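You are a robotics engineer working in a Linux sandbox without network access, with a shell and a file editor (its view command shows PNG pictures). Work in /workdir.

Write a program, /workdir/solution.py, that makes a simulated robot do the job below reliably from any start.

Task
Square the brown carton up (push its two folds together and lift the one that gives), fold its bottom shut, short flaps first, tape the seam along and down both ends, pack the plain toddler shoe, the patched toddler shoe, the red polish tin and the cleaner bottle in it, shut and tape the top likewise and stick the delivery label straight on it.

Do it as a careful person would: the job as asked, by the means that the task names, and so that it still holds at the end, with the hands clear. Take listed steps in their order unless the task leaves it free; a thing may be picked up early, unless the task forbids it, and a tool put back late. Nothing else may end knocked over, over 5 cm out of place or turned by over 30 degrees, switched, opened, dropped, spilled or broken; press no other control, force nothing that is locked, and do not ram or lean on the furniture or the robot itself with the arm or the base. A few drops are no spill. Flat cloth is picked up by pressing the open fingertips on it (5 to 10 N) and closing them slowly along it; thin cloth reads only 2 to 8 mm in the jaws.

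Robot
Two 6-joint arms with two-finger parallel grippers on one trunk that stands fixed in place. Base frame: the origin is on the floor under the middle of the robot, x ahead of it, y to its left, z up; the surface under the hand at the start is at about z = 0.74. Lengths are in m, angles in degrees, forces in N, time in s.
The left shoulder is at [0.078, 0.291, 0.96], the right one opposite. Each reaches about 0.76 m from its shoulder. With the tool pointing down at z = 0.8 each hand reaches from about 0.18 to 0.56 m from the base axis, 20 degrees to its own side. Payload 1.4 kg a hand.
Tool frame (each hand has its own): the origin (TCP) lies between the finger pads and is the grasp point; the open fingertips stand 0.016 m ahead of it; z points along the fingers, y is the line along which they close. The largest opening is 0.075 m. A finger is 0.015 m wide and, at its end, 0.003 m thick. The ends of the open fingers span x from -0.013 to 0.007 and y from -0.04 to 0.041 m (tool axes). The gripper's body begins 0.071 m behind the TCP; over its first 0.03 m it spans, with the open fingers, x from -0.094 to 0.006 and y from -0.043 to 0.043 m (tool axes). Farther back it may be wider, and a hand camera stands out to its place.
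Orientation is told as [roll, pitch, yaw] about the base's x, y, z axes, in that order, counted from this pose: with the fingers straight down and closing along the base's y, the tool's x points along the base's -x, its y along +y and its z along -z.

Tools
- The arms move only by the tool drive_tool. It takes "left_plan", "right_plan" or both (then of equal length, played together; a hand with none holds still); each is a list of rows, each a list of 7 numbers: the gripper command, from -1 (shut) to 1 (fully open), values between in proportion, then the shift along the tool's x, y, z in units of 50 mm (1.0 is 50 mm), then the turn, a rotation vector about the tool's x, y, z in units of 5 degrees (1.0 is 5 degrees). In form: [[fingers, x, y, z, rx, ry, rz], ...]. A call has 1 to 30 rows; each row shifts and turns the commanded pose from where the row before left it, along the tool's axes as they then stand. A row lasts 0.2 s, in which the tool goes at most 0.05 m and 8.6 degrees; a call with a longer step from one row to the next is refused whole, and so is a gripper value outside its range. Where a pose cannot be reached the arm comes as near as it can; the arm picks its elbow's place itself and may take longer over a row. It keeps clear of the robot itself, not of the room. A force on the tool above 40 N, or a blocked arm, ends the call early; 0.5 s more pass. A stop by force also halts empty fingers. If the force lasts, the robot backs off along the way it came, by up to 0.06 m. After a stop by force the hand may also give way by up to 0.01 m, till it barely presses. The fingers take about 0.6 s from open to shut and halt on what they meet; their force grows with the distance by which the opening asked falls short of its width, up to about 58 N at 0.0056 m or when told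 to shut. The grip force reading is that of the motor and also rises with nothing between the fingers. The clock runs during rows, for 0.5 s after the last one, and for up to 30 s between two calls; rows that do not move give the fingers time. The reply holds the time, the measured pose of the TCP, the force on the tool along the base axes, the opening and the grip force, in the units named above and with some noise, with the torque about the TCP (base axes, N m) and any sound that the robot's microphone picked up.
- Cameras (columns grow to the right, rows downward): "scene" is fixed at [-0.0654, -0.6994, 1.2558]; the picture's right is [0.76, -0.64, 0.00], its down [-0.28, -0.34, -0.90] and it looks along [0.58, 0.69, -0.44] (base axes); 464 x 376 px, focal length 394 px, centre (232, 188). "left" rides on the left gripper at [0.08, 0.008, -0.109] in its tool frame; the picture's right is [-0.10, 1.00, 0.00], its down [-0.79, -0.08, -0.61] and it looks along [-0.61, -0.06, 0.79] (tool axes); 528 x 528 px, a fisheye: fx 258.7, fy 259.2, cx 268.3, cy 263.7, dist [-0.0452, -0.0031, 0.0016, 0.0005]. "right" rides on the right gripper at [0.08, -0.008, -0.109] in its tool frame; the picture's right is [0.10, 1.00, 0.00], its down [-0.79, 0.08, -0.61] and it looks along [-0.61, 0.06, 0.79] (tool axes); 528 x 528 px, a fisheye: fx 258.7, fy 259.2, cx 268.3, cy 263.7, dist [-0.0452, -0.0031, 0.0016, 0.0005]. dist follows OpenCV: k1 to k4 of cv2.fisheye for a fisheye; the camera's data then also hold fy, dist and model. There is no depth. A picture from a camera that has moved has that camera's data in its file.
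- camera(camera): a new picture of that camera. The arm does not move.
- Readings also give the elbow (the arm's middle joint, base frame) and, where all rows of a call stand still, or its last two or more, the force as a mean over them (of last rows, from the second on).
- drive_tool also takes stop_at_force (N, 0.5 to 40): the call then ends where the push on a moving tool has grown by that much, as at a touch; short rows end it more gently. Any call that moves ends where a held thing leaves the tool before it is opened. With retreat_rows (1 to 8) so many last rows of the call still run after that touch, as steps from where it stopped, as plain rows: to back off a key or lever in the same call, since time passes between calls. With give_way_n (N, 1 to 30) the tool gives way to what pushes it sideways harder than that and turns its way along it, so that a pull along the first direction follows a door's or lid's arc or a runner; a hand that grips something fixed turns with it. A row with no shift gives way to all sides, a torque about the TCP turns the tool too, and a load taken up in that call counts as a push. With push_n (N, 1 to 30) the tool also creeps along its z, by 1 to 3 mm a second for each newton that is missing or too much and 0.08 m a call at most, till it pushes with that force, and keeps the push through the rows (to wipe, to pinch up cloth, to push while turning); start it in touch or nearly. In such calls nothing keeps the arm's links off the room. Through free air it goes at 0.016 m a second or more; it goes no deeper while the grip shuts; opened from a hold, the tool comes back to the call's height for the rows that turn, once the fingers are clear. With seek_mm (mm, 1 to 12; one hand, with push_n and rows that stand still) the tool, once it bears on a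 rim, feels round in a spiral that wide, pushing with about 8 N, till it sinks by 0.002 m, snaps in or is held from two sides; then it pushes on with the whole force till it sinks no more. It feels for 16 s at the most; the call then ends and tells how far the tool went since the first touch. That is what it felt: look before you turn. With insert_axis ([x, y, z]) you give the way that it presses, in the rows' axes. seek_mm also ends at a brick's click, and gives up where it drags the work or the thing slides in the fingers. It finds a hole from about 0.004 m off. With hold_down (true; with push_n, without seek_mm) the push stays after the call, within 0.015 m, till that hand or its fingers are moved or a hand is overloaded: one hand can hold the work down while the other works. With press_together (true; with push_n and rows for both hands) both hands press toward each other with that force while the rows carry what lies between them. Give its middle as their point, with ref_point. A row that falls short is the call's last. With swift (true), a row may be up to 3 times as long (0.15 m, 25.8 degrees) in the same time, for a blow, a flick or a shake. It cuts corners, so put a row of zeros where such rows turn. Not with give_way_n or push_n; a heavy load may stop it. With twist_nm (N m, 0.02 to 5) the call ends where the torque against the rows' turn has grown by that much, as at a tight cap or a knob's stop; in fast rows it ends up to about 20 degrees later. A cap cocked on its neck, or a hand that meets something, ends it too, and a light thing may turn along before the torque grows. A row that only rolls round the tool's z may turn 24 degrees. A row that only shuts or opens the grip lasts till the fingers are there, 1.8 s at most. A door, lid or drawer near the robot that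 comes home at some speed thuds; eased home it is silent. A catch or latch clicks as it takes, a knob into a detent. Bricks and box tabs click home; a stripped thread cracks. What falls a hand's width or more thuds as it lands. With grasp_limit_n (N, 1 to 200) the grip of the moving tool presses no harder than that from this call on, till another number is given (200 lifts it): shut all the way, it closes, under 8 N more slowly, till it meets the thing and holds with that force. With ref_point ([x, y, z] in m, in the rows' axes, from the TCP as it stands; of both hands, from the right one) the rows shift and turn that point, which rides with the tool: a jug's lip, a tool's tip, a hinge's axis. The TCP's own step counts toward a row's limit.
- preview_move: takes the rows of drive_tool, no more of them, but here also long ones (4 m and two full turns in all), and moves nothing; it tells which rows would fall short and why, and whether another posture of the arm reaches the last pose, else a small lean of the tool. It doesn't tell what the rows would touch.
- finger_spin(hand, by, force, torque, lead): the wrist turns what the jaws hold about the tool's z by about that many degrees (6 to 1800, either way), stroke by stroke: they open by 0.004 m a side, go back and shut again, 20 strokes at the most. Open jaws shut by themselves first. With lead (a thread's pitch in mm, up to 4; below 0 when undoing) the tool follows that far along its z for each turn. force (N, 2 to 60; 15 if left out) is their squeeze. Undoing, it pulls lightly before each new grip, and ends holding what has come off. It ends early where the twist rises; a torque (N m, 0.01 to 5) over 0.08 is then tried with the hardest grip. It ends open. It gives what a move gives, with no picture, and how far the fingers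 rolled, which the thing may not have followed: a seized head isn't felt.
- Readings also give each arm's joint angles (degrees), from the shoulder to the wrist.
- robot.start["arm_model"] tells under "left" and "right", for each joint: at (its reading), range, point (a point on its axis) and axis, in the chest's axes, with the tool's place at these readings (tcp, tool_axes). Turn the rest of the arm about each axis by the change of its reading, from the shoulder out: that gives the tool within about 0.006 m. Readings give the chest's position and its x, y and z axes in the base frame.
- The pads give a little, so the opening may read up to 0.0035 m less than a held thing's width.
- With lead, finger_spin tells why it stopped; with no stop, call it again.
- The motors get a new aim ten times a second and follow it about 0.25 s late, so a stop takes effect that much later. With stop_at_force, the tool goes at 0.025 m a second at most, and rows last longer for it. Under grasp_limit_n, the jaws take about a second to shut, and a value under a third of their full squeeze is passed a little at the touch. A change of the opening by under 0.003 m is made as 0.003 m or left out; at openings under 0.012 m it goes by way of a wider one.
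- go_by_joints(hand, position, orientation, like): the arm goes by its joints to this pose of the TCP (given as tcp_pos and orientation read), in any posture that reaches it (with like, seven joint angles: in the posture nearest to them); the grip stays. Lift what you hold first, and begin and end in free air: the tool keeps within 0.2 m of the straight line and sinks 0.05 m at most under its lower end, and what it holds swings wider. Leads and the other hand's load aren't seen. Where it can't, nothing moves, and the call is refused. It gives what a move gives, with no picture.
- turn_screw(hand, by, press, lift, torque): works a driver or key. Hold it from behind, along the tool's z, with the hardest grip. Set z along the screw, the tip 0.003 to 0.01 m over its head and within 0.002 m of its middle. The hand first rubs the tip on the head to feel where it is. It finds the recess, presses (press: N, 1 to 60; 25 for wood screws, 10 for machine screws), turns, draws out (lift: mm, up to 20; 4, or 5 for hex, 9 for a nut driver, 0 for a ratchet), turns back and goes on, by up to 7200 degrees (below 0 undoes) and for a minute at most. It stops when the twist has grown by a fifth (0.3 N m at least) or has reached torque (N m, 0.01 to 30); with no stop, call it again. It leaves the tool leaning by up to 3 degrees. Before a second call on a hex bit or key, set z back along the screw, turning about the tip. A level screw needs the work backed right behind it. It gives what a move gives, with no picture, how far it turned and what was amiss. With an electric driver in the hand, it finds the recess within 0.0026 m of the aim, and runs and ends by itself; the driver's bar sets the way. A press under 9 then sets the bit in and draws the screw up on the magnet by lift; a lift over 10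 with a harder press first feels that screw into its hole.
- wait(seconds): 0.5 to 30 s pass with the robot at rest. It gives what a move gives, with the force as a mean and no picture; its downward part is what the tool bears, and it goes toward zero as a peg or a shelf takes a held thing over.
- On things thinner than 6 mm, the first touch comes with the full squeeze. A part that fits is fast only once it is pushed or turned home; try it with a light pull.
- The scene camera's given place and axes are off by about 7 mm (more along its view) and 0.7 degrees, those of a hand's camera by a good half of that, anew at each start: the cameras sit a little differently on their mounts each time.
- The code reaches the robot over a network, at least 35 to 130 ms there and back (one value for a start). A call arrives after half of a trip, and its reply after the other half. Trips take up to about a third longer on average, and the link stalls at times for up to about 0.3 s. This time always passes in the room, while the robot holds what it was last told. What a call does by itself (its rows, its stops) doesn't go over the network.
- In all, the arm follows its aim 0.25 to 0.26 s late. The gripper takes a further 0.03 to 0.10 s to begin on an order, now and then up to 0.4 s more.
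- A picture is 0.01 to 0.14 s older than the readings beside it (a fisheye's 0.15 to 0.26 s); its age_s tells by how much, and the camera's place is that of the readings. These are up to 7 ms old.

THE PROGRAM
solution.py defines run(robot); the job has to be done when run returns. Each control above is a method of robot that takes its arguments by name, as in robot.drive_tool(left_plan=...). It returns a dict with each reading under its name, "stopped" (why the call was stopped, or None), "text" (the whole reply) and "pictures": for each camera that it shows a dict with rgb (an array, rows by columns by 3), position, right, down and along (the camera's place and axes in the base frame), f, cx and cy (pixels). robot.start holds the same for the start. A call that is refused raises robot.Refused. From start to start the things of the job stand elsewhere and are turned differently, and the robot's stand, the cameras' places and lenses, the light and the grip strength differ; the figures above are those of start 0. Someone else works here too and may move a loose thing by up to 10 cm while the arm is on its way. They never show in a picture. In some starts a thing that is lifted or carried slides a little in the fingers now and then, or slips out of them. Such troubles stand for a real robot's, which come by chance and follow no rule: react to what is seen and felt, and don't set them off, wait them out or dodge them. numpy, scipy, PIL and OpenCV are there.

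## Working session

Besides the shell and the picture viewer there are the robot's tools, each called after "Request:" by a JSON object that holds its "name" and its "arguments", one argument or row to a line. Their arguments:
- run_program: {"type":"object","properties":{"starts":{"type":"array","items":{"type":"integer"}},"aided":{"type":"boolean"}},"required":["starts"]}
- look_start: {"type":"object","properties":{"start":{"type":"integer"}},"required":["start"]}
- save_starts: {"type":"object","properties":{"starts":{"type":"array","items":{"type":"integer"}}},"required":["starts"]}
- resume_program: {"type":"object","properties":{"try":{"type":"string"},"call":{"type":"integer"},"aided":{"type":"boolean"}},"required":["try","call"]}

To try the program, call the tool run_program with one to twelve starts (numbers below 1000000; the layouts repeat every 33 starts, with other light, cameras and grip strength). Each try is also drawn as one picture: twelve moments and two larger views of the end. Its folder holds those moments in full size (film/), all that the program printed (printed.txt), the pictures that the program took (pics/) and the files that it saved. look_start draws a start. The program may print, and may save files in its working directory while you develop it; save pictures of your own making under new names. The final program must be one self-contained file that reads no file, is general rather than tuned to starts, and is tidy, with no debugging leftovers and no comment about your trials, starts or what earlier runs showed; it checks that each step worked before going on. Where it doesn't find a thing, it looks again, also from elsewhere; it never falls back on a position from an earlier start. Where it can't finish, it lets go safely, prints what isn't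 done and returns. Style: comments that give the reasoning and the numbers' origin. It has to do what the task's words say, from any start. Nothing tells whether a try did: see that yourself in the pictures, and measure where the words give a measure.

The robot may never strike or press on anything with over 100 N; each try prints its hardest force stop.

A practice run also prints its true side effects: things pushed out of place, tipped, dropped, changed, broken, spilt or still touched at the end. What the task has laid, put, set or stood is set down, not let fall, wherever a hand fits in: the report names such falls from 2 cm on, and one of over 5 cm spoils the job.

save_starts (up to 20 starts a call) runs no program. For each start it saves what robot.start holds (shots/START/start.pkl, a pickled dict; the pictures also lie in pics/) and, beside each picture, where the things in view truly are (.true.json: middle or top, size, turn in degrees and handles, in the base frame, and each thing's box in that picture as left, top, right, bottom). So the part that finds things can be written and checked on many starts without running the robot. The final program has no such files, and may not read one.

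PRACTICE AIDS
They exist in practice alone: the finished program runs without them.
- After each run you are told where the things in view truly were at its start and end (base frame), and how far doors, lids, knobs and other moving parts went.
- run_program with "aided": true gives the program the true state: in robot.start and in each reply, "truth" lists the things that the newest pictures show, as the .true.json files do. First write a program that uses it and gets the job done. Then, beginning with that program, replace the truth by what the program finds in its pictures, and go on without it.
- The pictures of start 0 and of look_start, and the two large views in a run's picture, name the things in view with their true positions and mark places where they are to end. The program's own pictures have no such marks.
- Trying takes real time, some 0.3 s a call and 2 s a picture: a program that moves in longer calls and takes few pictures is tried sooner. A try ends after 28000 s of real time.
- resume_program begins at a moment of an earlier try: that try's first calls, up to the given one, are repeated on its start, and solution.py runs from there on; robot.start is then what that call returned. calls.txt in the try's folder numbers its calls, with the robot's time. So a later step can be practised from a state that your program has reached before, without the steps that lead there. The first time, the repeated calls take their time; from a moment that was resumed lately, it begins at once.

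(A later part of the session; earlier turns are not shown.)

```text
truly, at the start (base frame, m): brown carton middle [0.405, -0.21, 0.742], turned -74.0 degrees; plain toddler shoe middle [0.334, 0.185, 0.761], turned 31.0 degrees; brown carton inside top [0.357, -0.224, 0.828], turned -74.0 degrees; patched toddler shoe middle [0.286, 0.026, 0.761], turned 81.0 degrees; red polish tin middle [0.417, -0.013, 0.752], turned -92.0 degrees; cleaner bottle middle [0.495, 0.037, 0.784], turned -173.0 degrees; delivery label middle [0.499, 0.145, 0.815], turned -74.0 degrees; brown carton left bottom flap middle [0.304, -0.202, 0.749], turned to 0.0 degrees (shut 90.0, open 0.0); brown carton front bottom flap middle [0.31, -0.237, 0.742], turned to 0.0 degrees (shut 90.0, open 0.0); brown carton left wall middle [0.396, -0.176, 0.749], turned to 2.0 degrees (shut 90.0, open 0.0); brown carton left top flap middle [0.487, -0.151, 0.749], turned to 0.0 degrees (shut 90.0, open 0.0); brown carton front top flap middle [0.5, -0.184, 0.742], turned to 0.0 degrees (shut 90.0, open 0.0); brown carton back bottom flap middle [0.355, -0.4, 0.752], turned to 0.0 degrees (shut 90.0, open 0.0); brown carton back wall middle [0.451, -0.374, 0.752], turned to 178.0 degrees (shut 90.0, open 0.0); label feeder middle [0.524, 0.152, 0.777], turned -74.0 degrees; brown carton right bottom flap middle [0.369, -0.433, 0.745], turned to -0.0 degrees (shut 90.0, open 0.0)
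truly, at the end (base frame, m): brown carton middle [0.488, -0.053, 0.797], turned -49.0 degrees; delivery label middle [0.385, -0.132, 0.855], turned -139.0 degrees; brown carton back top flap middle [0.385, -0.134, 0.853], turned to 90.2 degrees (shut 90.0, open 0.0); brown carton right top flap middle [0.473, -0.166, 0.847], turned to 92.7 degrees (shut 90.0, open 0.0); brown carton back wall middle [0.353, -0.162, 0.797], turned to 87.9 degrees (shut 90.0, open 0.0); brown carton right wall middle [0.501, -0.199, 0.797], turned to 92.1 degrees (shut 90.0, open 0.0); brown carton front top flap middle [0.455, -0.081, 0.853], turned to 90.2 degrees (shut 90.0, open 0.0)
truly, parts that move: brown carton left bottom flap turns from 90 (shut) to 0 (open) degrees: 0 at the start, 0 to 153.1 on the way, 89.9 at the end; brown carton front bottom flap turns from 90 (shut) to 0 (open) degrees: 0 at the start, -2 to 90.3 on the way, 90.2 at the end; brown carton left wall turns from 90 (shut) to 0 (open) degrees: 2 at the start, 2 to 135 on the way, 92.1 at the end; brown carton left top flap turns from 90 (shut) to 0 (open) degrees: 0 at the start, 0 to 145.2 on the way, 90 at the end; brown carton front top flap turns from 90 (shut) to 0 (open) degrees: 0 at the start, -11.4 to 90.3 on the way, 90.2 at the end; brown carton back bottom flap turns from 90 (shut) to 0 (open) degrees: 0 at the start, -10.1 to 90.3 on the way, 90 at the end; brown carton back wall turns from 90 (shut) to 0 (open) degrees: 178 at the start, 45 to 178 on the way, 87.9 at the end; brown carton right bottom flap turns from 90 (shut) to 0 (open) degrees: -0 at the start, -0 to 145.7 on the way, 89.8 at the end

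start 212: the program ran to its end; ended at 259 s after 180 calls; force stops 0; side effects: none; picture: runs/137_start212/film.png
truly, at the start (base frame, m): brown carton middle [0.411, -0.047, 0.742], turned -93.0 degrees; plain toddler shoe middle [0.328, 0.309, 0.761], turned 6.0 degrees; brown carton inside top [0.361, -0.044, 0.828], turned -93.0 degrees; patched toddler shoe middle [0.359, 0.129, 0.761], turned -91.0 degrees; red polish tin middle [0.421, 0.292, 0.752], turned -143.0 degrees; cleaner bottle middle [0.501, 0.388, 0.784], turned 163.0 degrees; delivery label middle [0.555, 0.225, 0.815], turned -54.0 degrees; brown carton left bottom flap middle [0.318, -0.006, 0.749], turned to 0.0 degrees (shut 90.0, open 0.0); brown carton front bottom flap middle [0.312, -0.041, 0.742], turned to 0.0 degrees (shut 90.0, open 0.0); brown carton left wall middle [0.413, -0.012, 0.749], turned to 2.0 degrees (shut 90.0, open 0.0); brown carton back bottom flap middle [0.302, -0.211, 0.752], turned to 0.0 degrees (shut 90.0, open 0.0); label feeder middle [0.576, 0.241, 0.777], turned -54.0 degrees; brown carton back wall middle [0.401, -0.217, 0.752], turned to 178.0 degrees (shut 90.0, open 0.0); brown carton right bottom flap middle [0.304, -0.246, 0.745], turned to -0.0 degrees (shut 90.0, open 0.0); brown carton left top flap middle [0.508, -0.018, 0.749], turned to 0.0 degrees (shut 90.0, open 0.0); brown carton front top flap middle [0.51, -0.053, 0.742], turned to 0.0 degrees (shut 90.0, open 0.0)
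truly, at the end (base frame, m): brown carton middle [0.433, -0.123, 0.746], turned -92.0 degrees; plain toddler shoe middle [0.328, 0.309, 0.761], turned 6.0 degrees; brown carton inside top [0.384, -0.124, 0.833], turned -92.0 degrees; patched toddler shoe middle [0.359, 0.129, 0.761], turned -91.0 degrees; red polish tin middle [0.421, 0.292, 0.752], turned -143.0 degrees; cleaner bottle middle [0.501, 0.388, 0.784], turned 163.0 degrees; delivery label middle [0.555, 0.225, 0.815], turned -54.0 degrees; brown carton back bottom flap middle [0.328, -0.289, 0.75], turned to 0.0 degrees (shut 90.0, open 0.0); red tape gun middle [0.49, -0.439, 0.774], turned 17.0 degrees; brown carton back wall middle [0.427, -0.293, 0.75], turned to 178.0 degrees (shut 90.0, open 0.0); brown carton right wall middle [0.426, -0.328, 0.742], turned to 2.0 degrees (shut 90.0, open 0.0)
truly, parts that move: brown carton left bottom flap turns from 90 (shut) to 0 (open) degrees: 0 at the start, 0 to 0 on the way, 0 at the end; brown carton front bottom flap turns from 90 (shut) to 0 (open) degrees: 0 at the start, 0 to 0 on the way, 0 at the end; brown carton left wall turns from 90 (shut) to 0 (open) degrees: 2 at the start, 2 to 2 on the way, 2 at the end; brown carton back bottom flap turns from 90 (shut) to 0 (open) degrees: 0 at the start, 0 to 0 on the way, 0 at the end; brown carton back wall turns from 90 (shut) to 0 (open) degrees: 178 at the start, 178 to 178 on the way, 178 at the end; brown carton right bottom flap turns from 90 (shut) to 0 (open) degrees: -0 at the start, -0 to -0 on the way, -0 at the end; brown carton left top flap turns from 90 (shut) to 0 (open) degrees: 0 at the start, 0 to 0 on the way, 0 at the end; brown carton front top flap turns from 90 (shut) to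 0 (open) degrees: 0 at the start, 0 to 0 on the way, 0 at the end
Trying to square the carton up: no way is found to reach the left fold
Trying to square the carton up: no way is found to reach the left fold
Trying to square the carton up: no way is found to reach the left fold
Trying to square the carton up: no way is found to reach the left fold
Trying to square the carton up: no way is found to reach the left fold
Trying to square the carton up: no way is found to reach the left fold
Not done: square the carton up; stand it bottom up; fold the short bottom flaps; bring it between the hands; have the tape gun ready; fold the long bottom flaps; tape the bottom; put the tape gun aside again; tip the carton over; stand it upright; pack the plain shoe; pack the patched shoe; pack the tin; pack the bottle; bring the carton between the hands; fold the short top flaps; set it straight again; have the tape gun ready again; fold the long top flaps; tape the top; put the tape gun down; stick the label on; see that the label lies straight
```

```bash
cd /workdir && cat ctx.sh; head -c 4500 runs/137_start212/printed.txt | cut -c1-170
```

```text
#!/bin/bash
# ctx.sh run pattern [lines before] [after]: the calls round the first match
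cd /workdir; r=$(ls -d runs/$1* | tail -1); grep -vE "^#[0-9]+ cam" $r/log.txt | grep -m1 -B${3:-6} -A${4:-0} -E "$2" | sed -E 's/  +/ /g; s/\b0\././g; s/; the commanded pose is now the measured one//; s/\(the readings are from after the stop\)//; s/out of reach, approached as far as the arm can//' | cut -c1-${W:-230}; echo
Trying to square the carton up: no way is found to reach the left fold
Trying to square the carton up: no way is found to reach the left fold
Trying to square the carton up: no way is found to reach the left fold
Trying to square the carton up: no way is found to reach the left fold
Trying to square the carton up: no way is found to reach the left fold
Trying to square the carton up: no way is found to reach the left fold
Not done: square the carton up; stand it bottom up; fold the short bottom flaps; bring it between the hands; have the tape gun ready; fold the long bottom flaps; tape the
```

View /workdir/runs/137_start212/film.png

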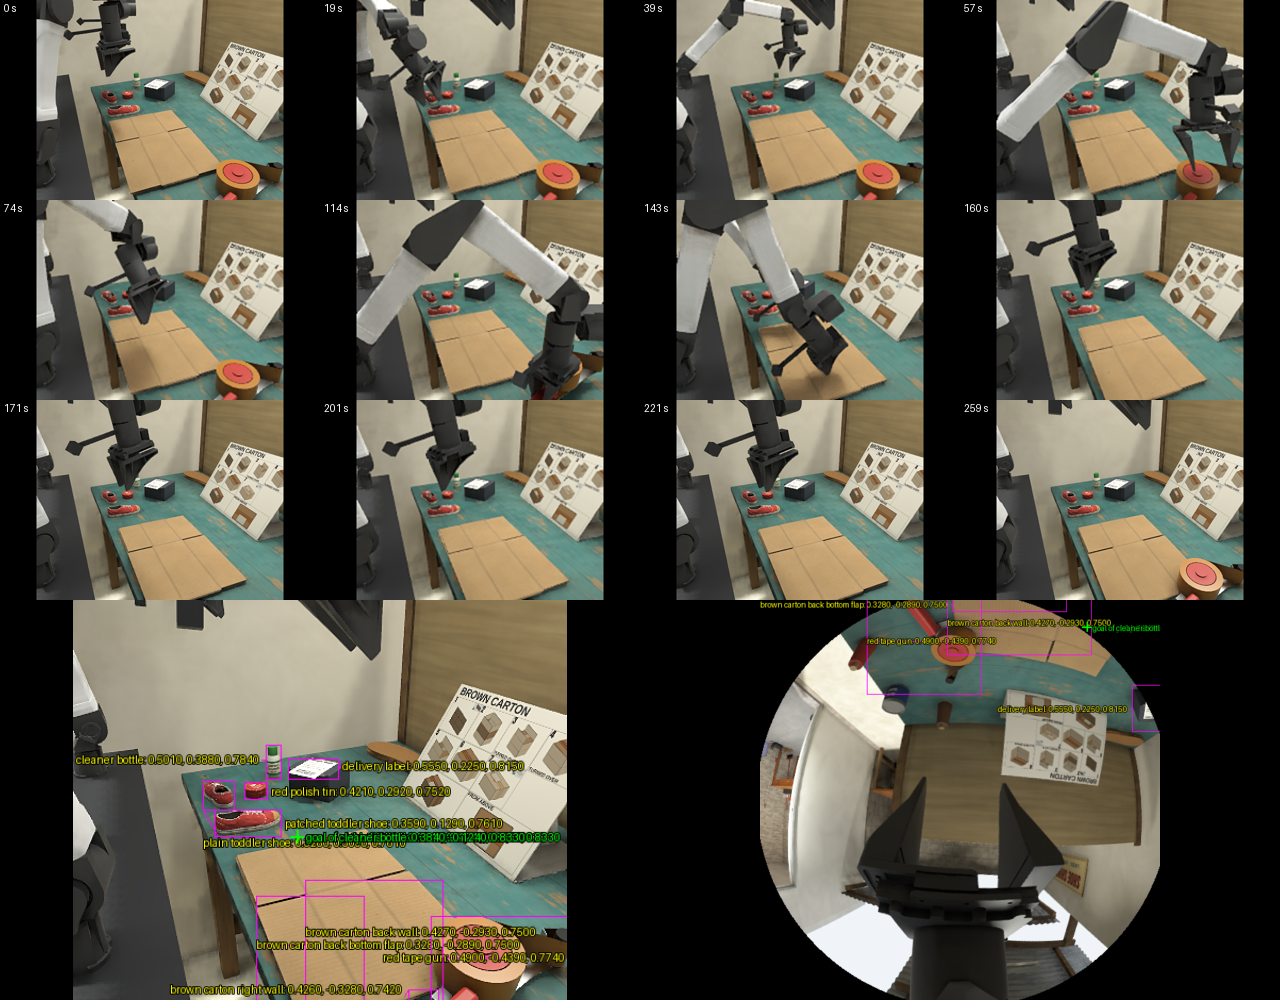

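```bash
cd /workdir && sed -n '/== 15 /,$p' runs/137_start203/printed.txt | cut -c1-170 | head -60
```

```text
(no output)
```

```bash
cd /workdir && grep -vE "^#" runs/137_start212/log.txt | cut -c1-170 | head -40; echo ......; grep -vE "^#" runs/137_start203/log.txt | sed -n '/== 15 /,$p' | cut -c1-200 | head -50
```

```text
== 0 look round  call 0 t0 cpu1
calibrate 1052 [ 75  10 150 175 180  10  81 166 175  90 198 117  58 103  82  53 143 162  76] miss 0.33 play 0.6 errors 0.75
   search gun 0.412 -0.479 18 off 6 -0 -1 q0.76 
   search carton 0.407 -0.134 -93 off 0 -2 0 q0.95 
   card 0.755 -0.28 0.13
   search label 0.555 0.222 36 off 0 -3 -0 q0.93 
   search plain shoe 0.329 0.308 95 off 1 -1 -1 q0.56 
   search patched shoe 0.329 0.308 95 off -30 179 96 q0.56 
   search tin 0.421 0.289 0 off -0 -3 0 q0.89 
   search bottle 0.501 0.385 0 off 0 -3 0 q0.91 
   clutter [0.36 0.13] [0.05 0.11]
   clutter [ 0.48 -0.67] [0.04 0.05]
   clutter [ 0.79 -0.68] [0.09 0.18]
   clutter [ 0.84 -0.51] [0.03 0.03]
   clutter [0.88 0.34] [0.27 0.07]
   edge 0.26 ends [-0.725  0.525]
== 1 put the tape gun aside  call 59 t76 cpu25
   best reach the left fold 10 0.11
   best reach the left fold 10 0.11
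   search gun 0.412 -0.479 19 off 6 0 -0 q0.76 
   best carry the gun  1
   search gun 0.411 -0.480 19 off 5 -1 -0 q1.00 
== 2 put the goods aside  call 76 t123 cpu26
== 3 slide the flat carton into reach  call 77 t127 cpu26
   search carton 0.405 -0.133 -93 off -2 -1 -0 q0.98 
   best reach the flat carton (33, -40) 1
   best reach the flat carton (33, 0) 1
   search carton 0.431 -0.202 -93 off 1 -2 0 q0.94 
== 4 square the carton up  call 91 t152 cpu26
TROUBLE  no way is found to reach the left fold | best < backstop_lean < square_up
== 3 slide the flat carton into reach  call 98 t158 cpu27
   search carton 0.431 -0.202 -93 off 1 -2 0 q1.00 
== 4 square the carton up  call 101 t161 cpu27
TROUBLE  no way is found to reach the left fold | best < backstop_lean < square_up
== 3 slide the flat carton into reach  call 108 t168 cpu27
   search carton 0.431 -0.202 -93 off 1 -2 0 q0.99 
== 4 square the carton up  call 111 t171 cpu27
TROUBLE  no way is found to reach the left fold | best < backstop_lean < square_up
== 3 slide the flat carton into reach  call 118 t178 cpu27
   search carton 0.431 -0.201 -93 off 1 -0 0 q0.99 
......
== 15 pack the patched shoe  call 394 t694 cpu48
   search patched shoe 0.331 0.151 2 off -8 -1 -1 q0.48 
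   best carry the patched shoe  1
   search patched shoe 0.334 0.151 2 off -5 -1 -1 q0.50 
   carton 0.408 -0.289 97 off -8 -1 -1 shear -2 q0.98
   search patched shoe 0.412 -0.059 32 off -11 -1 -2 q0.52 
   best grip the patched shoe  1
   search patched shoe 0.414 -0.058 31 off -9 -0 -3 q0.40 
TROUBLE  a move was stopped: stopped in row 1 (right hand): the force on the tool passed its limit at 40 N (the readings are from after the stop); the commanded pose is now the measured one | _play < 
   best put the patched shoe down  1
   carton 0.409 -0.289 97 off -7 -1 -1 shear -2 q0.97
== 15 pack the patched shoe  call 450 t767 cpu50
   carton 0.410 -0.289 98 off -7 -1 -0 shear -2 q0.96
   search patched shoe 0.411 -0.056 35 off -9 -1 -2 q0.51 
   best grip the patched shoe  1
   search patched shoe 0.411 -0.055 35 off -9 -0 -2 q0.41 
TROUBLE  a move was stopped: stopped in row 7 (right hand): the held thing left the tool; the commanded pose is now the measured one | _play < move < travel < pack
   carton 0.410 -0.289 98 off -7 -1 -0 shear -2 q0.97
== 15 pack the patched shoe  call 483 t807 cpu51
   search patched shoe 0.430 0.011 9 off -5 3 -178 tilt 170 q0.08 
   search patched shoe 0.476 0.061 70 off 41 53 -117 tilt 170 q0.26 
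   search patched shoe 0.477 0.061 74 off 42 53 -113 tilt 170 q0.26 
   search patched shoe 0.476 0.061 71 off 41 53 -116 tilt 170 q0.27 
   search patched shoe 0.477 0.061 74 off 42 53 -113 tilt 170 q0.26 
   search patched shoe 0.477 0.061 74 off 42 53 -113 tilt 170 q0.26 
   search patched shoe 0.477 0.061 74 off 42 53 -113 tilt 170 q0.26 
   search patched shoe 0.475 0.059 70 off 40 51 -117 tilt 170 q0.19 
   search patched shoe 0.475 0.059 70 off 40 51 -117 tilt 170 q0.19 
   search patched shoe 0.475 0.059 69 off 40 51 -118 tilt 170 q0.19 
   search patched shoe 0.475 0.059 69 off 40 51 -118 tilt 170 q0.19 
TROUBLE  the patched shoe is not to be seen | locate < known < pack
   carton 0.409 -0.289 98 off -8 -1 0 shear -2 q0.98
== 15 pack the patched shoe  call 534 t867 cpu56
   search patched shoe 0.427 0.016 11 off -8 8 -176 tilt 170 q0.14 
   search patched shoe 0.474 0.062 69 off 39 54 -118 tilt 170 q0.29 
   search patched shoe 0.476 0.065 68 off 41 57 -119 tilt 170 q0.29 
   search patched shoe 0.477 0.065 69 off 42 57 -118 tilt 170 q0.29 
   search patched shoe 0.477 0.065 69 off 42 57 -118 tilt 170 q0.29 
   search patched shoe 0.477 0.065 69 off 42 57 -118 tilt 170 q0.29 
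   search patched shoe 0.428 0.011 8 off -7 3 -180 tilt 170 q0.02 
   search patched shoe 0.429 0.006 4 off -6 -2 177 tilt 170 q0.02 
   search patched shoe 0.502 0.122 243 off 67 114 56 tilt 170 q0.15 
   search patched shoe 0.502 0.122 243 off 67 114 56 tilt 170 q0.15 
   search patched shoe 0.502 0.122 243 off 67 114 56 tilt 170 q0.15 
TROUBLE  the patched shoe is not to be seen | locate < known < pack
   carton 0.409 -0.289 97 off -8 -1 -1 shear -2 q0.96
== 15 pack the patched shoe  call 584 t928 cpu62
   search patched shoe 0.428 0.017 12 off -7 9 -175 tilt 170 q0.14 
   search patched shoe 0.475 0.063 68 off 40 55 -119 tilt 170 q0.31 
   search patched shoe 0.478 0.065 71 off 43 57 -116 tilt 170 q0.34 
```

```bash
cd /workdir && cat fin/d_rig.py
```

```text
def give_under(hand, q, point, force):
    """Degrees by which each joint yields to a force on a point (tool frame) of the hand."""
    if not force.any():
        return np.zeros(6)
    here = tool_pose(hand, q).at(point)
    levers = [(tool_pose(hand, q + 0.01 * step).at(point) - here) / math.radians(0.01) for step in np.eye(6)]
    return np.degrees(np.array(levers) @ force / JOINT_STIFFNESS)


def find_way(start, end, free):
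    """Joint postures from start to end with free straight legs between them: two random trees, then short cuts."""
    if free(start, end):
        return [start, end]
    chance = np.random.default_rng(0)
    trees = [[[start]], [[end]]]  # each branch is the way from its root
    for turn in range(600):
        mine, theirs = trees[turn % 2], trees[1 - turn % 2]
        shares = chance.dirichlet((1, 1, 1))
        aim = shares @ [start, end, RAISED] + chance.normal(size=6) * (5 + turn / 15)
        aim = np.clip(aim, JOINT_LO + vec(6, 6, 30, 6, 6, 6), JOINT_HI - 6)
        branch = min(mine, key=lambda way: np.abs((way[-1] - aim) * SWEEP).sum())
        aim = branch[-1] + (aim - branch[-1]) * chance.uniform(0.2, 1)
        if not free(branch[-1], aim):
            continue
        mine.append(branch + [aim])
        for facing in sorted(theirs, key=lambda way: np.abs((way[-1] - aim) * SWEEP).sum())[:2]:
            if free(aim, facing[-1]):
                way = (mine[-1] + facing[::-1])[::-1 if turn % 2 else 1]
                short = [0]
                while short[-1] < len(way) - 1:
                    short.append(next(i for i in range(len(way) - 1, short[-1], -1)
                                      if i == short[-1] + 1 or free(way[short[-1]], way[i])))
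                return [way[i] for i in short]
    return None


OTHER = {"left": "right", "right": "left"}
SWEEP = np.radians(vec(0.55, 0.55, 0.45, 0.28, 0.2, 0.12))  # m that the hand goes, at most, for a degree of each joint
RAISED = vec(0, 0, 60, 60, 90, 0)  # a posture with the hand high over the table
JOINT_STIFFNESS = vec(300, 1000, 1000, 13, 16, 11)  # N m / rad: torque readings over the joints' lag
PARKED = {"left": tool_pose("left", vec(0, -10, 75, 70, 90, 0)),  # out of the other hand's way and of its pictures
          "right": tool_pose("right", vec(-10, -10, 75, 70, 90, 0))}
# A fingertip's middle and its corners: at the foot of the ramp, and at the end of the straight edge.
FINGERTIP, RAMP_END, EDGE_END = vec(-0.004, 0, 0.016), vec(-0.008, 0, 0.016), vec(0.001, 0, 0.016)

# What a hand holds, in the tool frame: its shape, its weight in N and middle, and the point that it pushes with.
Load = collections.namedtuple("Load", "balls weight middle point", defaults=(np.zeros((0, 4)), 0.0, FINGERTIP, FINGERTIP))
NO_LOAD = Load()


class Rig:
    """Moves the hands through true poses: the arms' errors and their give are taken out on the way."""

    def __init__(self, robot):
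        self.robot, self.reply = robot, robot.start
        self.aim = {h: self.read_pose(h) for h in HANDS}  # what the controller was last told, as it reads it
        self.arms = {h: Arm(h, self.aim[h].inverse() @ Picture(robot.start["pictures"][h]).pose) for h in HANDS}
        self.goal = {h: self.pose(h) for h in HANDS}
        self.adrift = {h: False for h in HANDS}
        self.trim = {h: np.zeros(6) for h in HANDS}
        self.grip = {h: 1.0 for h in HANDS}
        self.load = {h: NO_LOAD for h in HANDS}
        self.heard = []
        self.blocks = {"table": (Pose((0.5, 0, TABLE_Z - 0.1)), vec(2, 2, 0.1)),  # what travel keeps clear of
                       "stand": (Pose((-0.04, 0, 0.765)), vec(0.203, 0.465, 0.1)),  # as the controller keeps clear of it
                       "trunk": (Pose((-0.1, 0, 1.15)), vec(0.1, 0.08, 0.3)),
                       **{h + " shoulder": (Pose(arm_base(h)), vec(0.06, 0.06, 0.07)) for h in HANDS}}

    def read_pose(self, hand):
        return Pose(self.reply[hand + "_tcp_pos"], from_rpy(self.reply[hand + "_orientation"]))

    def joints(self, hand):
        """The joint readings; the pose reading has more digits, so it is used where it can be."""
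        q = joints_for(hand, self.read_pose(hand))
        return np.delete(self.reply[hand + "_joint angles"], 2) if q is None else q

    def pose(self, hand):
        """Where the hand truly is."""
        return self.arms[hand].pose(self.joints(hand))

    def opening(self, hand):
        return self.reply[hand + "_opening"]

    def wait(self, seconds):
        self.reply = self.robot.wait(seconds=seconds)

    def picture(self, hand):
        self.wait(0.5)  # a picture is up to 0.26 s old, and the hand has to be at rest by then
        picture = Picture(self.robot.camera(camera=hand)["pictures"][hand])
        picture.pose = self.pose(hand) @ self.arms[hand].mount
        return picture

    def _command(self, hand, goal):
        q, load = self.arms[hand].readings(goal), self.load[hand]
        if q is not None:
            q = q + self.trim[hand] + give_under(hand, q, load.middle, load.weight * UP) + give_under(hand, q, load.point, goal.push)
        if q is None or max(np.max(JOINT_LO - q), np.max(q - JOINT_HI)) > 8:
            raise Trouble(f"the {hand} hand cannot reach {np.round(goal.p, 3)}")
        # A few degrees beyond a wrist stop: keep the TCP's place and give up that much of the turn.
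        place, low, high = tool_pose(hand, q).p, JOINT_LO + 0.3, JOINT_HI - 0.3
        for _ in range(6):
            if np.all((low <= q) & (q <= high)):
                break
            near = joints_for(hand, Pose(place, tool_pose(hand, np.clip(q, low, high)).r))
            q = q if near is None else near
        return tool_pose(hand, np.clip(q, low, high))

    def move(self, speed=0.15, spin=35.0, rest=0, **named):
        """Drives one hand or both through lists of poses, in step; other names go to drive_tool."""
        paths = {h: named.pop(h) for h in HANDS if h in named}
        paths = {h: [self.goal[h]] + ([p] if isinstance(p, Pose) else list(p)) for h, p in paths.items()}
        legs = max(len(p) for p in paths.values()) - 1
        for path in paths.values():
            path += [path[-1]] * (legs + 1 - len(path))
        seconds = [max(max(np.linalg.norm(p[i + 1].p - p[i].p) / speed,
                           np.linalg.norm(turn_between(p[i].r, p[i + 1].r)) / spin,
                           np.linalg.norm(p[i + 1].push - p[i].push) / 10.0) for p in paths.values()) + 1e-6
                   for i in range(legs)]
        clock = np.concatenate([[0], np.cumsum(seconds)])
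        places = np.interp(np.linspace(0, clock[-1], int(clock[-1] / 0.2) + 2)[1:], clock, np.arange(legs + 1))
        legs_at = np.minimum(places.astype(int), legs - 1)
        aims = {h: [self._command(h, path[i].toward(path[i + 1], s - i)) for i, s in zip(legs_at, places)]
                for h, path in paths.items()}
        for h, path in paths.items():
            aims[h] += [aims[h][-1]] * rest
            self.goal[h] = path[-1]
        self._play(aims, named)

    def _play(self, aims, options):
        """Sends the aims as rows. Any stop is trouble."""
        rows = {h: [] for h in aims}
        for i in range(len(next(iter(aims.values())))):
            # A row may go 50 mm and 8.6 degrees; longer ones are split, for both hands alike.
            pairs = {h: (steps[i - 1] if i else self.aim[h], steps[i]) for h, steps in aims.items()}
            parts = 1 + int(max(max(np.linalg.norm(b.p - a.p) / 0.049, np.linalg.norm(turn_between(a.r, b.r)) / 8.4)
                                for a, b in pairs.values()))
            for h, (a, b) in pairs.items():
                rows[h] += [a.toward(b, (k + 1) / parts) for k in range(parts)]
        for first in range(0, len(next(iter(rows.values()))), 30):
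            plans = {}
            for h, steps in rows.items():
                plans[h + "_plan"] = []
                for step in steps[first:first + 30]:
                    was = self.aim[h]
                    plans[h + "_plan"].append([self.grip[h], *(was.local(step.p) / 0.05).tolist(),
                                               *(turn_between(was.r, step.r) / 5).tolist()])
                    self.aim[h] = step
            self.reply = self.robot.drive_tool(**plans, **options)
            self.heard += re.findall(r"\b(rip|snap|thud)\b", self.reply["text"])
            why = self.reply["stopped"] or ("a row fell short" if "short" in self.reply["text"] else None)
            if why:
                # The controller has taken about the places that both hands got to as their new aims.
                self.aim = {h: self.read_pose(h) for h in HANDS}
                self.goal = {h: self.pose(h) for h in HANDS}
                self.adrift = {h: True for h in HANDS}
                if "robot's body" in self.reply["text"]:
                    self.blocks["stand"][1][:] += 0.01
                raise Trouble(f"a move was stopped: {why}")

    def balls(self, hand, pose=None, opening=None):
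        opening = (self.grip[hand] + 1) * 0.0375 if opening is None else opening
        return balls_at(hand, joints_for(hand, pose or self.goal[hand]), opening, self.load[hand].balls)

    def room(self, balls, *but):
        """The least gap between the balls and the known things, but for those whose names begin so."""
        return min(gap_to_block(balls, *block) for name, block in self.blocks.items() if not name.startswith(but))

    def ease(self, hand, poses, opening, *but):
        """1 where the empty hand has 12 degrees to its joint stops and 15 mm of room in all these poses; 0 for none."""
        ease = min(1, margin(hand, *poses) / 12)
        for pose in poses:
            if ease > 0:  # the arm's own errors may take up that margin; 4 degrees beyond a stop are borne
                ease = min(ease, (joint_margin(self.arms[hand].readings(pose)) + 4) / 12)
            if ease > 0:
                balls = hand_balls(hand, pose, opening)
                ease = min(ease, self.room(balls, "table", *but) / 0.015, gap_to_block(balls, *self.blocks["table"]) / 0.002)
        return ease

    def travel(self, hand, goal, speed=0.21):
        """Free travel by the joints, round the known things and the other arm."""
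        self.anchor(hand)
        other, opening = self.balls(OTHER[hand]), (self.grip[hand] + 1) * 0.0375

        def gaps(q):
            balls = balls_at(hand, q, opening, self.load[hand].balls)
            return balls[0, :3], vec(gap_between(balls, other), *(gap_to_block(balls, *b) for b in self.blocks.values()))

        def clear(q):
            # Near either end less room will do, but it has to grow with the distance from there.
            tip, have = gaps(q)
            need = [gap - 0.003 + 0.3 * np.linalg.norm(tip - place) for place, gap in at_ends]
            return np.all(have >= np.minimum(room, np.min(need, axis=0)))

        def free(a, b):
            shares = np.linspace(0, 1, 2 + int(np.abs((b - a) * SWEEP).sum() / 0.02))[1:]
            return all(clear(a + (b - a) * k) for k in shares[np.argsort(abs(shares - 0.5))])

        self.trim[hand] = np.zeros(6)
        ends = [joints_for(hand, pose) for pose in (self.goal[hand], goal)]
        if ends[0] is None or ends[1] is None:
            raise Trouble(f"the {hand} hand cannot reach {np.round(goal.p, 3)}")
        at_ends = [gaps(q) for q in ends]
        for room in (0.03, 0.018):
            way = find_way(*ends, free)
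            if way:
                break
        else:
            raise Trouble(f"the {hand} hand finds no free way to {np.round(goal.p, 3)}")
        poses = [tool_pose(hand, a + (b - a) * k) for a, b in zip(way, way[1:])
                 for k in np.linspace(0, 1, 2 + int(np.abs(b - a).max() / 5))[1:]]
        self.move(speed=speed, spin=speed * 180, **{hand: poses})

    def approach(self, left, right):
        """Brings both hands in, one after the other."""
        self.park("left")
        self.travel("right", right)
        self.travel("left", left)

    def park(self, *hands):
        for h in hands:
            if np.linalg.norm(self.goal[h].p - PARKED[h].p) > 0.01:
                self.travel(h, PARKED[h])

    def anchor(self, hand):
        """In free air, after a stop: make the controller's aim known again, for rows only tell steps from it."""
        if self.adrift[hand]:
            read = self.read_pose(hand)
            self.reply = self.robot.go_by_joints(hand=hand, position=read.p.tolist(), orientation=to_rpy(read.r).tolist())
            self.aim[hand], self.goal[hand], self.adrift[hand] = read, self.pose(hand), False

    def settle(self, *hands):
        """In free air: lead the joints by what friction and sag have left them short of the goal."""
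        for h in hands:
            miss = self.arms[h].readings(self.goal[h]) - self.joints(h)
            self.trim[h] = np.clip(self.trim[h] + 0.8 * miss, -4, 4)
        self.move(**{h: self.goal[h] for h in hands})

    def fingers(self, rows=3, force=200, **openings):
        """Sets the openings (in m; 0 shuts) of one hand or both, and the most that they squeeze with."""
        for h, opening in openings.items():
            self.grip[h] = float(np.clip(opening / 0.0375 - 1, -1, 1))
        self._play({h: [self.aim[h]] * rows for h in openings}, {"grasp_limit_n": force})
```

```bash
cd /workdir && grep -vE "^#[0-9]+ cam" runs/137_start203/log.txt | sed -n '/== 15 /,$p' | sed -E 's/  +/ /g; s/\b0\././g; s/; the commanded pose is now the measured one//; s/\(the readings are from after the stop\)//' | cut -c1-200 | sed -n '28,100p'
```

```text
#425 R[384,-82,836] F[1,0,-1] o28 e[1,-2,-1]
 search patched shoe .414 -.058 31 off -9 -0 -3 q0.40 
#428 R[389,-85,781] F[0,0,2] o28 e[1,-1,4]
#429 R[391,-86,780] F[-5,-3,0] o2 e[4,-2,3] !stops so far: 1, the hardest at 40 N !stopped in row 4 (right hand): the force on the tool passed its limit at 40 N ; the commanded pose is now the me
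#430 R[391,-85,780] F[1,1,0] o2 e[4,-1,-42] !stops so far: 2, the hardest at 40 N !stopped in row 1 (right hand): the force on the tool passed its limit at 40 N ; the commanded pose is now the me
TROUBLE a move was stopped: stopped in row 1 (right hand): the force on the tool passed its limit at 40 N  | _play < move < take < pack
#434 L[379,296,1178] F[0,0,0] o34 e[0,0,0] !stops so far: 2, the hardest at 40 N
#435 R[391,-86,780] F[1,2,0] o2 e[0,0,0] !stops so far: 2, the hardest at 40 N
#436 R[386,-81,807] F[0,-1,-3] o2 e[-2,0,-3] !stops so far: 2, the hardest at 40 N
 best put the patched shoe down 1
#437 !stops so far: 2, the hardest at 40 N
#438 R[386,-87,813] F[-3,0,-3] o2 e[-2,0,-3] !stops so far: 2, the hardest at 40 N
#439 R[389,-86,817] F[4,5,-2] o2 e[-1,0,-1] !stops so far: 2, the hardest at 40 N
#440 R[390,-86,791] F[0,0,0] o2 e[0,0,1] !stops so far: 2, the hardest at 40 N
#441 R[390,-86,784] F[0,0,2] o2 e[0,0,1] !stops so far: 2, the hardest at 40 N
#442 R[390,-86,783] F[2,0,0] o22 e[0,0,1] !stops so far: 2, the hardest at 40 N
#443 R[387,-81,836] F[1,0,-2] o22 e[1,-1,-2] !stops so far: 2, the hardest at 40 N
#444 R[375,-356,1187] F[3,0,4] o22 e[2,-2,-3] !stops so far: 2, the hardest at 40 N
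#445 R[278,-282,998] F[1,-1,2] o22 e[-1,1,0] !stops so far: 2, the hardest at 40 N
#448 R[327,-401,998] F[-1,0,-1] o22 e[2,-1,1] !stops so far: 2, the hardest at 40 N
 carton .409 -.289 97 off -7 -1 -1 shear -2 q0.97
== 15 pack the patched shoe call 450 t767 cpu50
#451 R[278,-284,998] F[3,2,3] o22 e[-2,0,0] !stops so far: 2, the hardest at 40 N
#454 R[326,-402,999] F[-1,0,-3] o22 e[0,-2,2] !stops so far: 2, the hardest at 40 N
 carton .410 -.289 98 off -7 -1 -0 shear -2 q0.96
#457 R[412,-47,840] F[0,-1,2] o22 e[2,-2,4] !stops so far: 2, the hardest at 40 N
 search patched shoe .411 -.056 35 off -9 -1 -2 q0.51 
 best grip the patched shoe 1
#460 R[412,-47,839] F[-4,-4,-1] o28 e[1,-2,3] !stops so far: 2, the hardest at 40 N
#461 R[383,-83,835] F[3,2,-1] o28 e[-1,-3,-1] !stops so far: 2, the hardest at 40 N
#462 R[384,-81,836] F[0,-2,-2] o28 e[0,-3,-1] !stops so far: 2, the hardest at 40 N
 search patched shoe .411 -.055 35 off -9 -0 -2 q0.41 
#465 R[388,-81,779] F[-1,0,2] o28 e[0,1,2] !stops so far: 2, the hardest at 40 N
#466 R[390,-83,778] F[-4,-2,1] o3 e[1,-1,1] !stops so far: 2, the hardest at 40 N
#467 R[389,-82,820] F[0,0,-1] o3 e[0,0,-2] !stops so far: 2, the hardest at 40 N
#468 R[466,-107,995] F[-1,1,0] o0 e[40,209,-23] !stops so far: 2, the hardest at 40 N !stopped in row 7 (right hand): the held thing left the tool
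TROUBLE a move was stopped: stopped in row 7 (right hand): the held thing left the tool | _play < move < travel < pack
#472 L[379,296,1178] F[0,0,0] o46 e[0,0,0] !stops so far: 2, the hardest at 40 N
#473 R[466,-107,995] F[0,0,0] o0 e[0,0,0] !stops so far: 2, the hardest at 40 N
#474 R[466,-107,995] F[0,0,0] o20 e[0,0,0] !stops so far: 2, the hardest at 40 N
#475 R[460,-108,1021] F[-3,-2,-2] o20 e[1,0,-3] !stops so far: 2, the hardest at 40 N
#476 !stops so far: 2, the hardest at 40 N
#477 R[375,-354,1193] F[2,0,3] o20 e[2,0,3] !stops so far: 2, the hardest at 40 N
#478 R[278,-282,1000] F[3,0,2] o20 e[-2,2,2] !stops so far: 2, the hardest at 40 N
#481 R[326,-402,998] F[-2,1,0] o20 e[0,-2,1] !stops so far: 2, the hardest at 40 N
 carton .410 -.289 98 off -7 -1 -0 shear -2 q0.97
== 15 pack the patched shoe call 483 t807 cpu51
#484 R[417,-97,937] F[0,0,2] o20 e[-2,1,2] !stops so far: 2, the hardest at 40 N
#487 R[383,-3,913] F[-2,-3,1] o20 e[-2,-1,0] !stops so far: 2, the hardest at 40 N
 search patched shoe .430 .011 9 off -5 3 -178 tilt 170 q0.08 
#490 R[340,-88,920] F[-3,-1,-2] o20 e[2,1,-1] !stops so far: 2, the hardest at 40 N
 search patched shoe .476 .061 70 off 41 53 -117 tilt 170 q0.26 
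#493 R[512,-78,905] F[-6,-3,-1] o20 e[1,0,-1] !stops so far: 2, the hardest at 40 N
 search patched shoe .477 .061 74 off 42 53 -113 tilt 170 q0.26 
#496 R[364,-351,1015] F[3,-2,2] o20 e[-3,2,2] !stops so far: 2, the hardest at 40 N
 search patched shoe .476 .061 71 off 41 53 -116 tilt 170 q0.27 
#499 R[265,-363,977] F[3,-1,1] o20 e[-4,1,1] !stops so far: 2, the hardest at 40 N
 search patched shoe .477 .061 74 off 42 53 -113 tilt 170 q0.26 
#502 R[416,-612,926] F[-5,5,-1] o20 e[1,-3,2] !stops so far: 2, the hardest at 40 N
 search patched shoe .477 .061 74 off 42 53 -113 tilt 170 q0.26 
#505 R[375,-352,1188] F[2,-1,3] o20 e[1,1,-2] !stops so far: 2, the hardest at 40 N
#506 !stops so far: 2, the hardest at 40 N
#507 L[349,36,923] F[-4,3,-1] o46 e[-1,-1,2] !stops so far: 2, the hardest at 40 N
 search patched shoe .477 .061 74 off 42 53 -113 tilt 170 q0.26 
#510 L[509,85,905] F[2,0,1] o46 e[-1,0,2] !stops so far: 2, the hardest at 40 N
 search patched shoe .475 .059 70 off 40 51 -117 tilt 170 q0.19 
#513 L[490,295,920] F[8,1,1] o46 e[0,3,2] !stops so far: 2, the hardest at 40 N
 search patched shoe .475 .059 70 off 40 51 -117 tilt 170 q0.19 
#516 L[289,290,919] F[3,2,0] o46 e[-1,0,0] !stops so far: 2, the hardest at 40 N
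 search patched shoe .475 .059 69 off 40 51 -118 tilt 170 q0.19 
#519 L[452,419,878] F[-5,-1,0] o46 e[-1,-2,2] !stops so far: 2, the hardest at 40 N
 search patched shoe .475 .059 69 off 40 51 -118 tilt 170 q0.19 
TROUBLE the patched shoe is not to be seen | locate < known < pack
```

```bash
cd /workdir && sed -n 60,293p fin/f_see.py
```

```text
        mask = np.zeros(self.at.shape[:2], np.uint8)
        for corners in solids:
            q = self.pose.local(corners)
            at = np.clip(q[:, :2] / np.maximum(q[:, 2:], 0.01) * self.f + self.HALF, -3000, 3000)
            cv2.fillConvexPoly(mask, cv2.convexHull(np.round(16 * at).astype(np.int32)), 1, shift=4)
        return mask

    def score(self, parts, hiding=False):
        """With `hiding`, the first part is the whole outline, and of the others the nearer ones hide the farther."""
        total, covered = 0.0, np.uint8(0)
        if hiding:
            parts = sorted(parts[1:], key=lambda part: np.linalg.norm(part[0][0].mean(axis=0) - self.pose.p))
        for solids, weights in parts:
            mask = self.outline(solids) & ~covered
            covered = covered | mask if hiding else covered
            total += cv2.mean(self.worth(weights), mask)[0] * cv2.countNonZero(mask)
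        return total


def climb(score, start, steps, halvings):
    """Compass search: it copes with a score that counts whole pixels."""
    x, best, steps = np.array(start, float), score(start), np.array(steps, float)
    for _ in range(halvings):
        for _ in range(12):
            before = x
            for move in np.diag(steps)[steps > 0]:
                for sign in (1, -1):
                    value = score(x + sign * move)
                    if value > best:
                        x, best = x + sign * move, value
                        break
            if before is x:
                break
            value = score(2 * x - before)
            if value > best:
                x, best = 2 * x - before, value
        steps /= 2
    return x, best


def cuboid(xs, ys, zs):
    return np.array(list(itertools.product(xs, ys, zs)), float)


def drum(x, y, radius, zs):
    return np.array([(x + radius * cs(a)[0], y + radius * cs(a)[1], z) for a in range(0, 360, 20) for z in zs])


def mirrored(points):
    return np.array([(x, side * y, z) for x, y, z in points for side in (1, -1)])


def level(x, y, turn):
    return Pose((x, y, TABLE_Z), rot_z(turn))


def counts(**weights):
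    return tuple(weights.items())


# A thing, in its own frame (on the table, under its middle); all sizes were measured in the pictures.
# looks: parts, each a list of convex solids and the weights that the colours count by inside their outline.
# spot: the colour, place and size of the patch by which it is first spotted; turns: those to try; sure: the least
# agreement. bulk: boxes round it, each its middle and half its size. lie: its frame's pose when it has fallen over.
# hiding: whether its parts hide one another (see View.score).
Thing = collections.namedtuple("Thing", "looks spot turns sure bulk lie hiding", defaults=(Pose((0, 0, 0)), False))
SHOE = Thing([([mirrored([(-0.072, 0.008, 0.003), (-0.058, 0.021, 0.003), (0.025, 0.0275, 0.003), (0.055, 0.024, 0.003),
                          (0.072, 0.009, 0.005), (0.06, 0.014, 0.018), (0.025, 0.018, 0.026), (-0.005, 0.006, 0.04),
                          (-0.055, 0.017, 0.039), (-0.068, 0.006, 0.042)])], counts(red=1, teal=-1)),
              # The opening, which is not red, tells the heel from the toe.
              ([mirrored([(-0.06, 0.005, 0.039), (-0.048, 0.012, 0.037), (-0.025, 0.012, 0.035)])], counts(red=-2))],
             ("red", (0, 0, 0.025), 0.06), range(0, 360, 45), 0.36, [((0, 0, 0.021), (0.072, 0.028, 0.021))])
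TIN = Thing([([drum(0, 0, 0.029, (0, 0.024))], counts(red=2, teal=-1)), ([drum(0, 0, 0.04, (0, 0.024))], counts(red=-1))],
            ("red", (0, 0, 0.02), 0.05), (0,), 0.5, [((0, 0, 0.012), (0.029, 0.029, 0.012))])
BOTTLE = Thing([([drum(0, 0, 0.019, (0, 0.058))], counts(white=0.3, green=0.3, teal=-0.6)),
                ([drum(0, 0, 0.012, (0.072, 0.089))], counts(green=2, teal=-1))],
               ("green", (0, 0, 0.082), 0.025), (0,), 0.3, [((0, 0, 0.0445), (0.019, 0.019, 0.0445))])
# The label lies on its feeder with its free end (-x) toward the robot.
FEEDER_TOP = 0.075
LABEL = Thing([([cuboid((-0.057, 0.057), (-0.038, 0.038), (FEEDER_TOP,))], counts(paper=1.6, dark=-0.7)),
               ([cuboid((-0.07, 0.072), (-0.053, 0.053), (FEEDER_TOP,))], counts(paper=-0.6))],
              ("white", (0.027, 0, FEEDER_TOP), 0.09), (-40, 0, 40), 0.4, [((0.027, 0, 0.037), (0.06, 0.06, 0.037))])
# The tape gun lies on its steel plate; its frame is under the handle, with x toward the nose.
ROLL = vec(0.125, 0.026, 0.029)
HANDLE, HUB = cuboid((-0.0595, 0.07), (-0.011, 0.011), (0.012, 0.046)), drum(*ROLL[:2], 0.038, (0.056,))
ROLLS = [drum(*ROLL[:2], 0.055, (0.006, 0.054)), drum(0.235, -0.035, 0.0125, (0.004, 0.054))]
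PLATE = np.array([(0.05, -0.019, 0), (0.05, 0.036, 0), (0.155, 0.036, 0), (0.232, -0.03, 0), (0.23, -0.042, 0)])
GUN = Thing([([HANDLE, HUB], counts(red=1, teal=-1)), (ROLLS, counts(teal=-1))], ("red", (0.125, 0.026, 0.05), 0.06), range(-60, 121, 30), 0.55,
            [((0.005, 0, 0.029), (0.065, 0.012, 0.018)), (ROLL, (0.05, 0.055, 0.029)), ((0.21, -0.025, 0.029), (0.038, 0.023, 0.029))])
# The flat carton, with x along its walls to the robot's right. Its bottom flaps face the robot.
FLAT = Thing([([cuboid((-0.206, 0.206), (-0.1405, 0.1405), (0, 0.008))], counts(brown=1, teal=-1))],
             ("brown", (0, 0, 0.005), 0.25), (-120, -90, -60), 0.6, [((0, 0, 0.007), (0.207, 0.141, 0.007))])
THINGS = {"gun": GUN, "carton": FLAT, "label": LABEL, "plain shoe": SHOE, "patched shoe": SHOE, "tin": TIN, "bottle": BOTTLE}
GOODS = ("plain shoe", "patched shoe", "tin", "bottle")


def fallen(thing, roll, pitch, height):
    """The thing rolled and pitched about the point 29 mm over its origin, which comes to lie at a height."""
    lie = Pose(height * UP, rot(vec(0, 1, 0), -pitch) @ rot(vec(1, 0, 0), roll)) @ Pose(-0.029 * UP)
    return thing._replace(turns=range(0, 360, 30), lie=lie)


def only(colour):
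    return counts(**{"teal": -1, "red": -1, "brown": -1, "grey": -1, colour: 1})


def fallen_gun(roll, pitch, height):
    steel = counts(grey=1, teal=1 if abs(roll) == 90 else -1, red=-1, brown=-1)  # upright, the plate mirrors the table
    looks = [([HANDLE, PLATE, *ROLLS], only("brown")), ([HANDLE], only("red")), ([HUB], only("red")), ([HUB - 0.052 * UP], only("red")),
             (ROLLS[:1], only("brown")), (ROLLS[1:], counts(dark=1, teal=-2)), ([PLATE], steel)]
    return fallen(GUN._replace(looks=looks, spot=("red", (0, 0, 0.029), 0.04), sure=0.5, hiding=True), roll, pitch, height)


# How things may lie after a fall. The gun: on its plate, the other way up, or on either edge.
LYING_BOTTLE = fallen(BOTTLE, 0, 90, 0.019)  # its cap points along -x
FALLEN = {"gun": [fallen_gun(*lie) for lie in ((0, 0, 0.029), (180, 4, 0.021), (90, 7, 0.018), (-90, 21, 0.032))],
          "bottle": [BOTTLE, LYING_BOTTLE]}


def placed_looks(looks, pose):
    return [([pose.at(solid) for solid in solids], weights) for solids, weights in looks]


def bulk_blocks(thing, pose):
    return [(pose @ Pose(middle), np.array(half)) for middle, half in thing.bulk]


def bulk_balls(thing, pose):
    return np.vstack([block_balls(*block) for block in bulk_blocks(thing, pose)])


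# The squared carton: creases 240 by 170 mm apart, walls 111 mm high, long flaps 85 and short ones 79 mm, board 4 mm.
# Its frame lies amid the walls, with x along the long walls (to the robot's left) and y toward the robot.
LONG, SHORT, WALL, FLAP = 0.12, 0.085, 0.0555, 0.085
OUTSIDE = vec(0.124, 0.089)
OPEN, HALF_SHUT, SPRUNG, SHUT = "open", "short flaps in", "long flaps sprung back", "shut"


class Carton:
    """The squared carton: where it is, whether it lies on a long wall, and how its two ends are."""

    def __init__(self, place, lying, lower, upper, shear=None):
        if shear is None:  # the shut bottom holds the walls 2 degrees off square
            shear = -2.0 if lower == SHUT else 2.0 if upper == SHUT else 0.0
        self.place, self.lying, self.lower, self.upper, self.shear = np.array(place, float), lying, lower, upper, shear
        self.below, self.above = (WALL + {SHUT: 0.0025, SPRUNG: 0.052}.get(end, FLAP + 0.001) for end in (lower, upper))

    def frame(self):
        """On the table under the walls' middle."""
        return level(*self.place)

    def walls(self):
        """The walls' frame. When it lies, its upper end faces the robot."""
        if self.lying:
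            return self.frame() @ Pose((0, 0, 0.004 + SHORT * cs(self.shear)[0]), rot(vec(1, 0, 0), -90))
        return self.frame() @ Pose((0, 0, self.below))

    def height(self):
        return self.below + self.above

    def block(self):
        half = vec(OUTSIDE[0] + abs(SHORT * cs(self.shear)[1]), OUTSIDE[1], self.height() / 2)
        return self.walls() @ Pose((0, 0, (self.above - self.below) / 2)), half

    def looks(self):
        def plate(xs, ys, zs):
            corners = cuboid(xs, ys, zs)
            return corners + np.outer(corners[:, 1], (-cs(self.shear)[1], cs(self.shear)[0] - 1, 0))
        x, y = OUTSIDE
        ends = [-self.below + 0.006 * (self.lower == OPEN), self.above - 0.006 if self.upper == OPEN else WALL]
        rim = WALL if self.upper == SPRUNG else self.above
        solids = [plate((0.001 - LONG, LONG - 0.001), (side * y, side * SHORT), (-self.below, rim)) for side in (1, -1)]
        solids += [plate((side * x, side * LONG), (0.002 - SHORT, SHORT - 0.002), ends) for side in (1, -1)]
        solids += [plate((-LONG, LONG), (-y, y), (z,)) for z, end in ((-self.below, self.lower), (self.above, self.upper)) if end == SHUT]
        if self.upper in (HALF_SHUT, SPRUNG):
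            solids += [plate((side * x, side * 0.043), (-SHORT, SHORT), (WALL,)) for side in (1, -1)]
        if self.upper == SPRUNG:
            solids += [np.vstack([plate((-LONG, LONG), (side * out,), (z,)) for out, z in ((y, WALL), (0.02, self.above))]) for side in (1, -1)]
        # Card that shows round the outline counts against it.
        round_it = plate((-x - 0.03, x + 0.03), (-y - 0.03, y + 0.03), (-self.below - 0.03, self.above + 0.03))
        return placed_looks([(solids, counts(brown=2, teal=-1, white=-1)), ([round_it], counts(brown=-1))], self.walls())

    def topped(self, upper):
        """The same carton, upright, with its upper flaps otherwise."""
        return Carton(self.place, False, self.lower, upper)

    def at(self, x):
        """The same carton at other numbers: its place, and its shear if there is a fourth."""
        return Carton(x[:3], self.lying, self.lower, self.upper, *x[3:])


def fit(pictures, model, guess, steps, table, leeway=0.03, most=3, halvings=6, hiding=False):
    """Moves a model till it covers its colours best, in the pictures that show the place best.

    Returns its numbers and how well they agree: 1 where all of its outline has the right colour.
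    """
    corners = np.vstack(model(guess)[0][0])
    centre = (corners.min(axis=0) + corners.max(axis=0)) / 2
    radius = max(np.linalg.norm(solid - centre, axis=1).max() for solids, _ in model(guess) for solid in solids) + leeway

    def shows(picture):
        at = picture.pixels(np.vstack([corners, centre]))
        inside = np.linalg.norm(at - picture.c, axis=1) < 250
        column, row = np.clip(at.astype(int), 0, np.array(picture.rgb.shape[:2]) - 1).T
        ray = centre - picture.pose.p
        return np.mean(inside & picture.colours["shown"][row, column]) ** 2 * -ray[2] / (ray @ ray)

    views = [View(picture, centre, radius, table) for picture in sorted(pictures, key=shows)[-most:] if shows(picture) > 0.1]
    if not views:
        return np.array(guess, float), 0.0
    areas = []  # what can't be told does not count against the model, up to half of it
    for view in views:
        solids, weights = model(guess)[0]
        mask, told = view.outline(solids), view.worth(counts(shown=1)) * (view.over_table if ONLY_OVER_TABLE & dict(weights).keys() else 1)
        areas.append(max(cv2.countNonZero(mask), 1) * max(0.5, cv2.mean(told, mask)[0]))

    def score(x):
        parts = model(x)
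        return np.mean([view.score(parts, hiding) / area for view, area in zip(views, areas)])

    return climb(score, guess, steps, halvings)


def spots(pictures, colour, height, size):
    """Places where most pictures show a patch of a colour at this height, the likeliest first."""
    grid = table_grid(0.005) + height * UP
    votes, seen = 0.0, 0.5
    for picture in pictures:
        near = np.linalg.norm(grid - picture.pose.p, axis=-1) < 0.65
        shown = near * picture.sample(picture.colours["shown"].astype(np.float32), grid)
        votes, seen = votes + shown * picture.sample(picture.colours[colour].astype(np.float32), grid), seen + shown
    share = ndimage.gaussian_filter(votes / seen, size / 0.015) - ndimage.gaussian_filter(votes / seen, size / 0.006)
    peaks = (share == ndimage.maximum_filter(share, int(size / 0.005) | 1)) & (share > 0.05)
    return grid[peaks][np.argsort(-share[peaks])]
```

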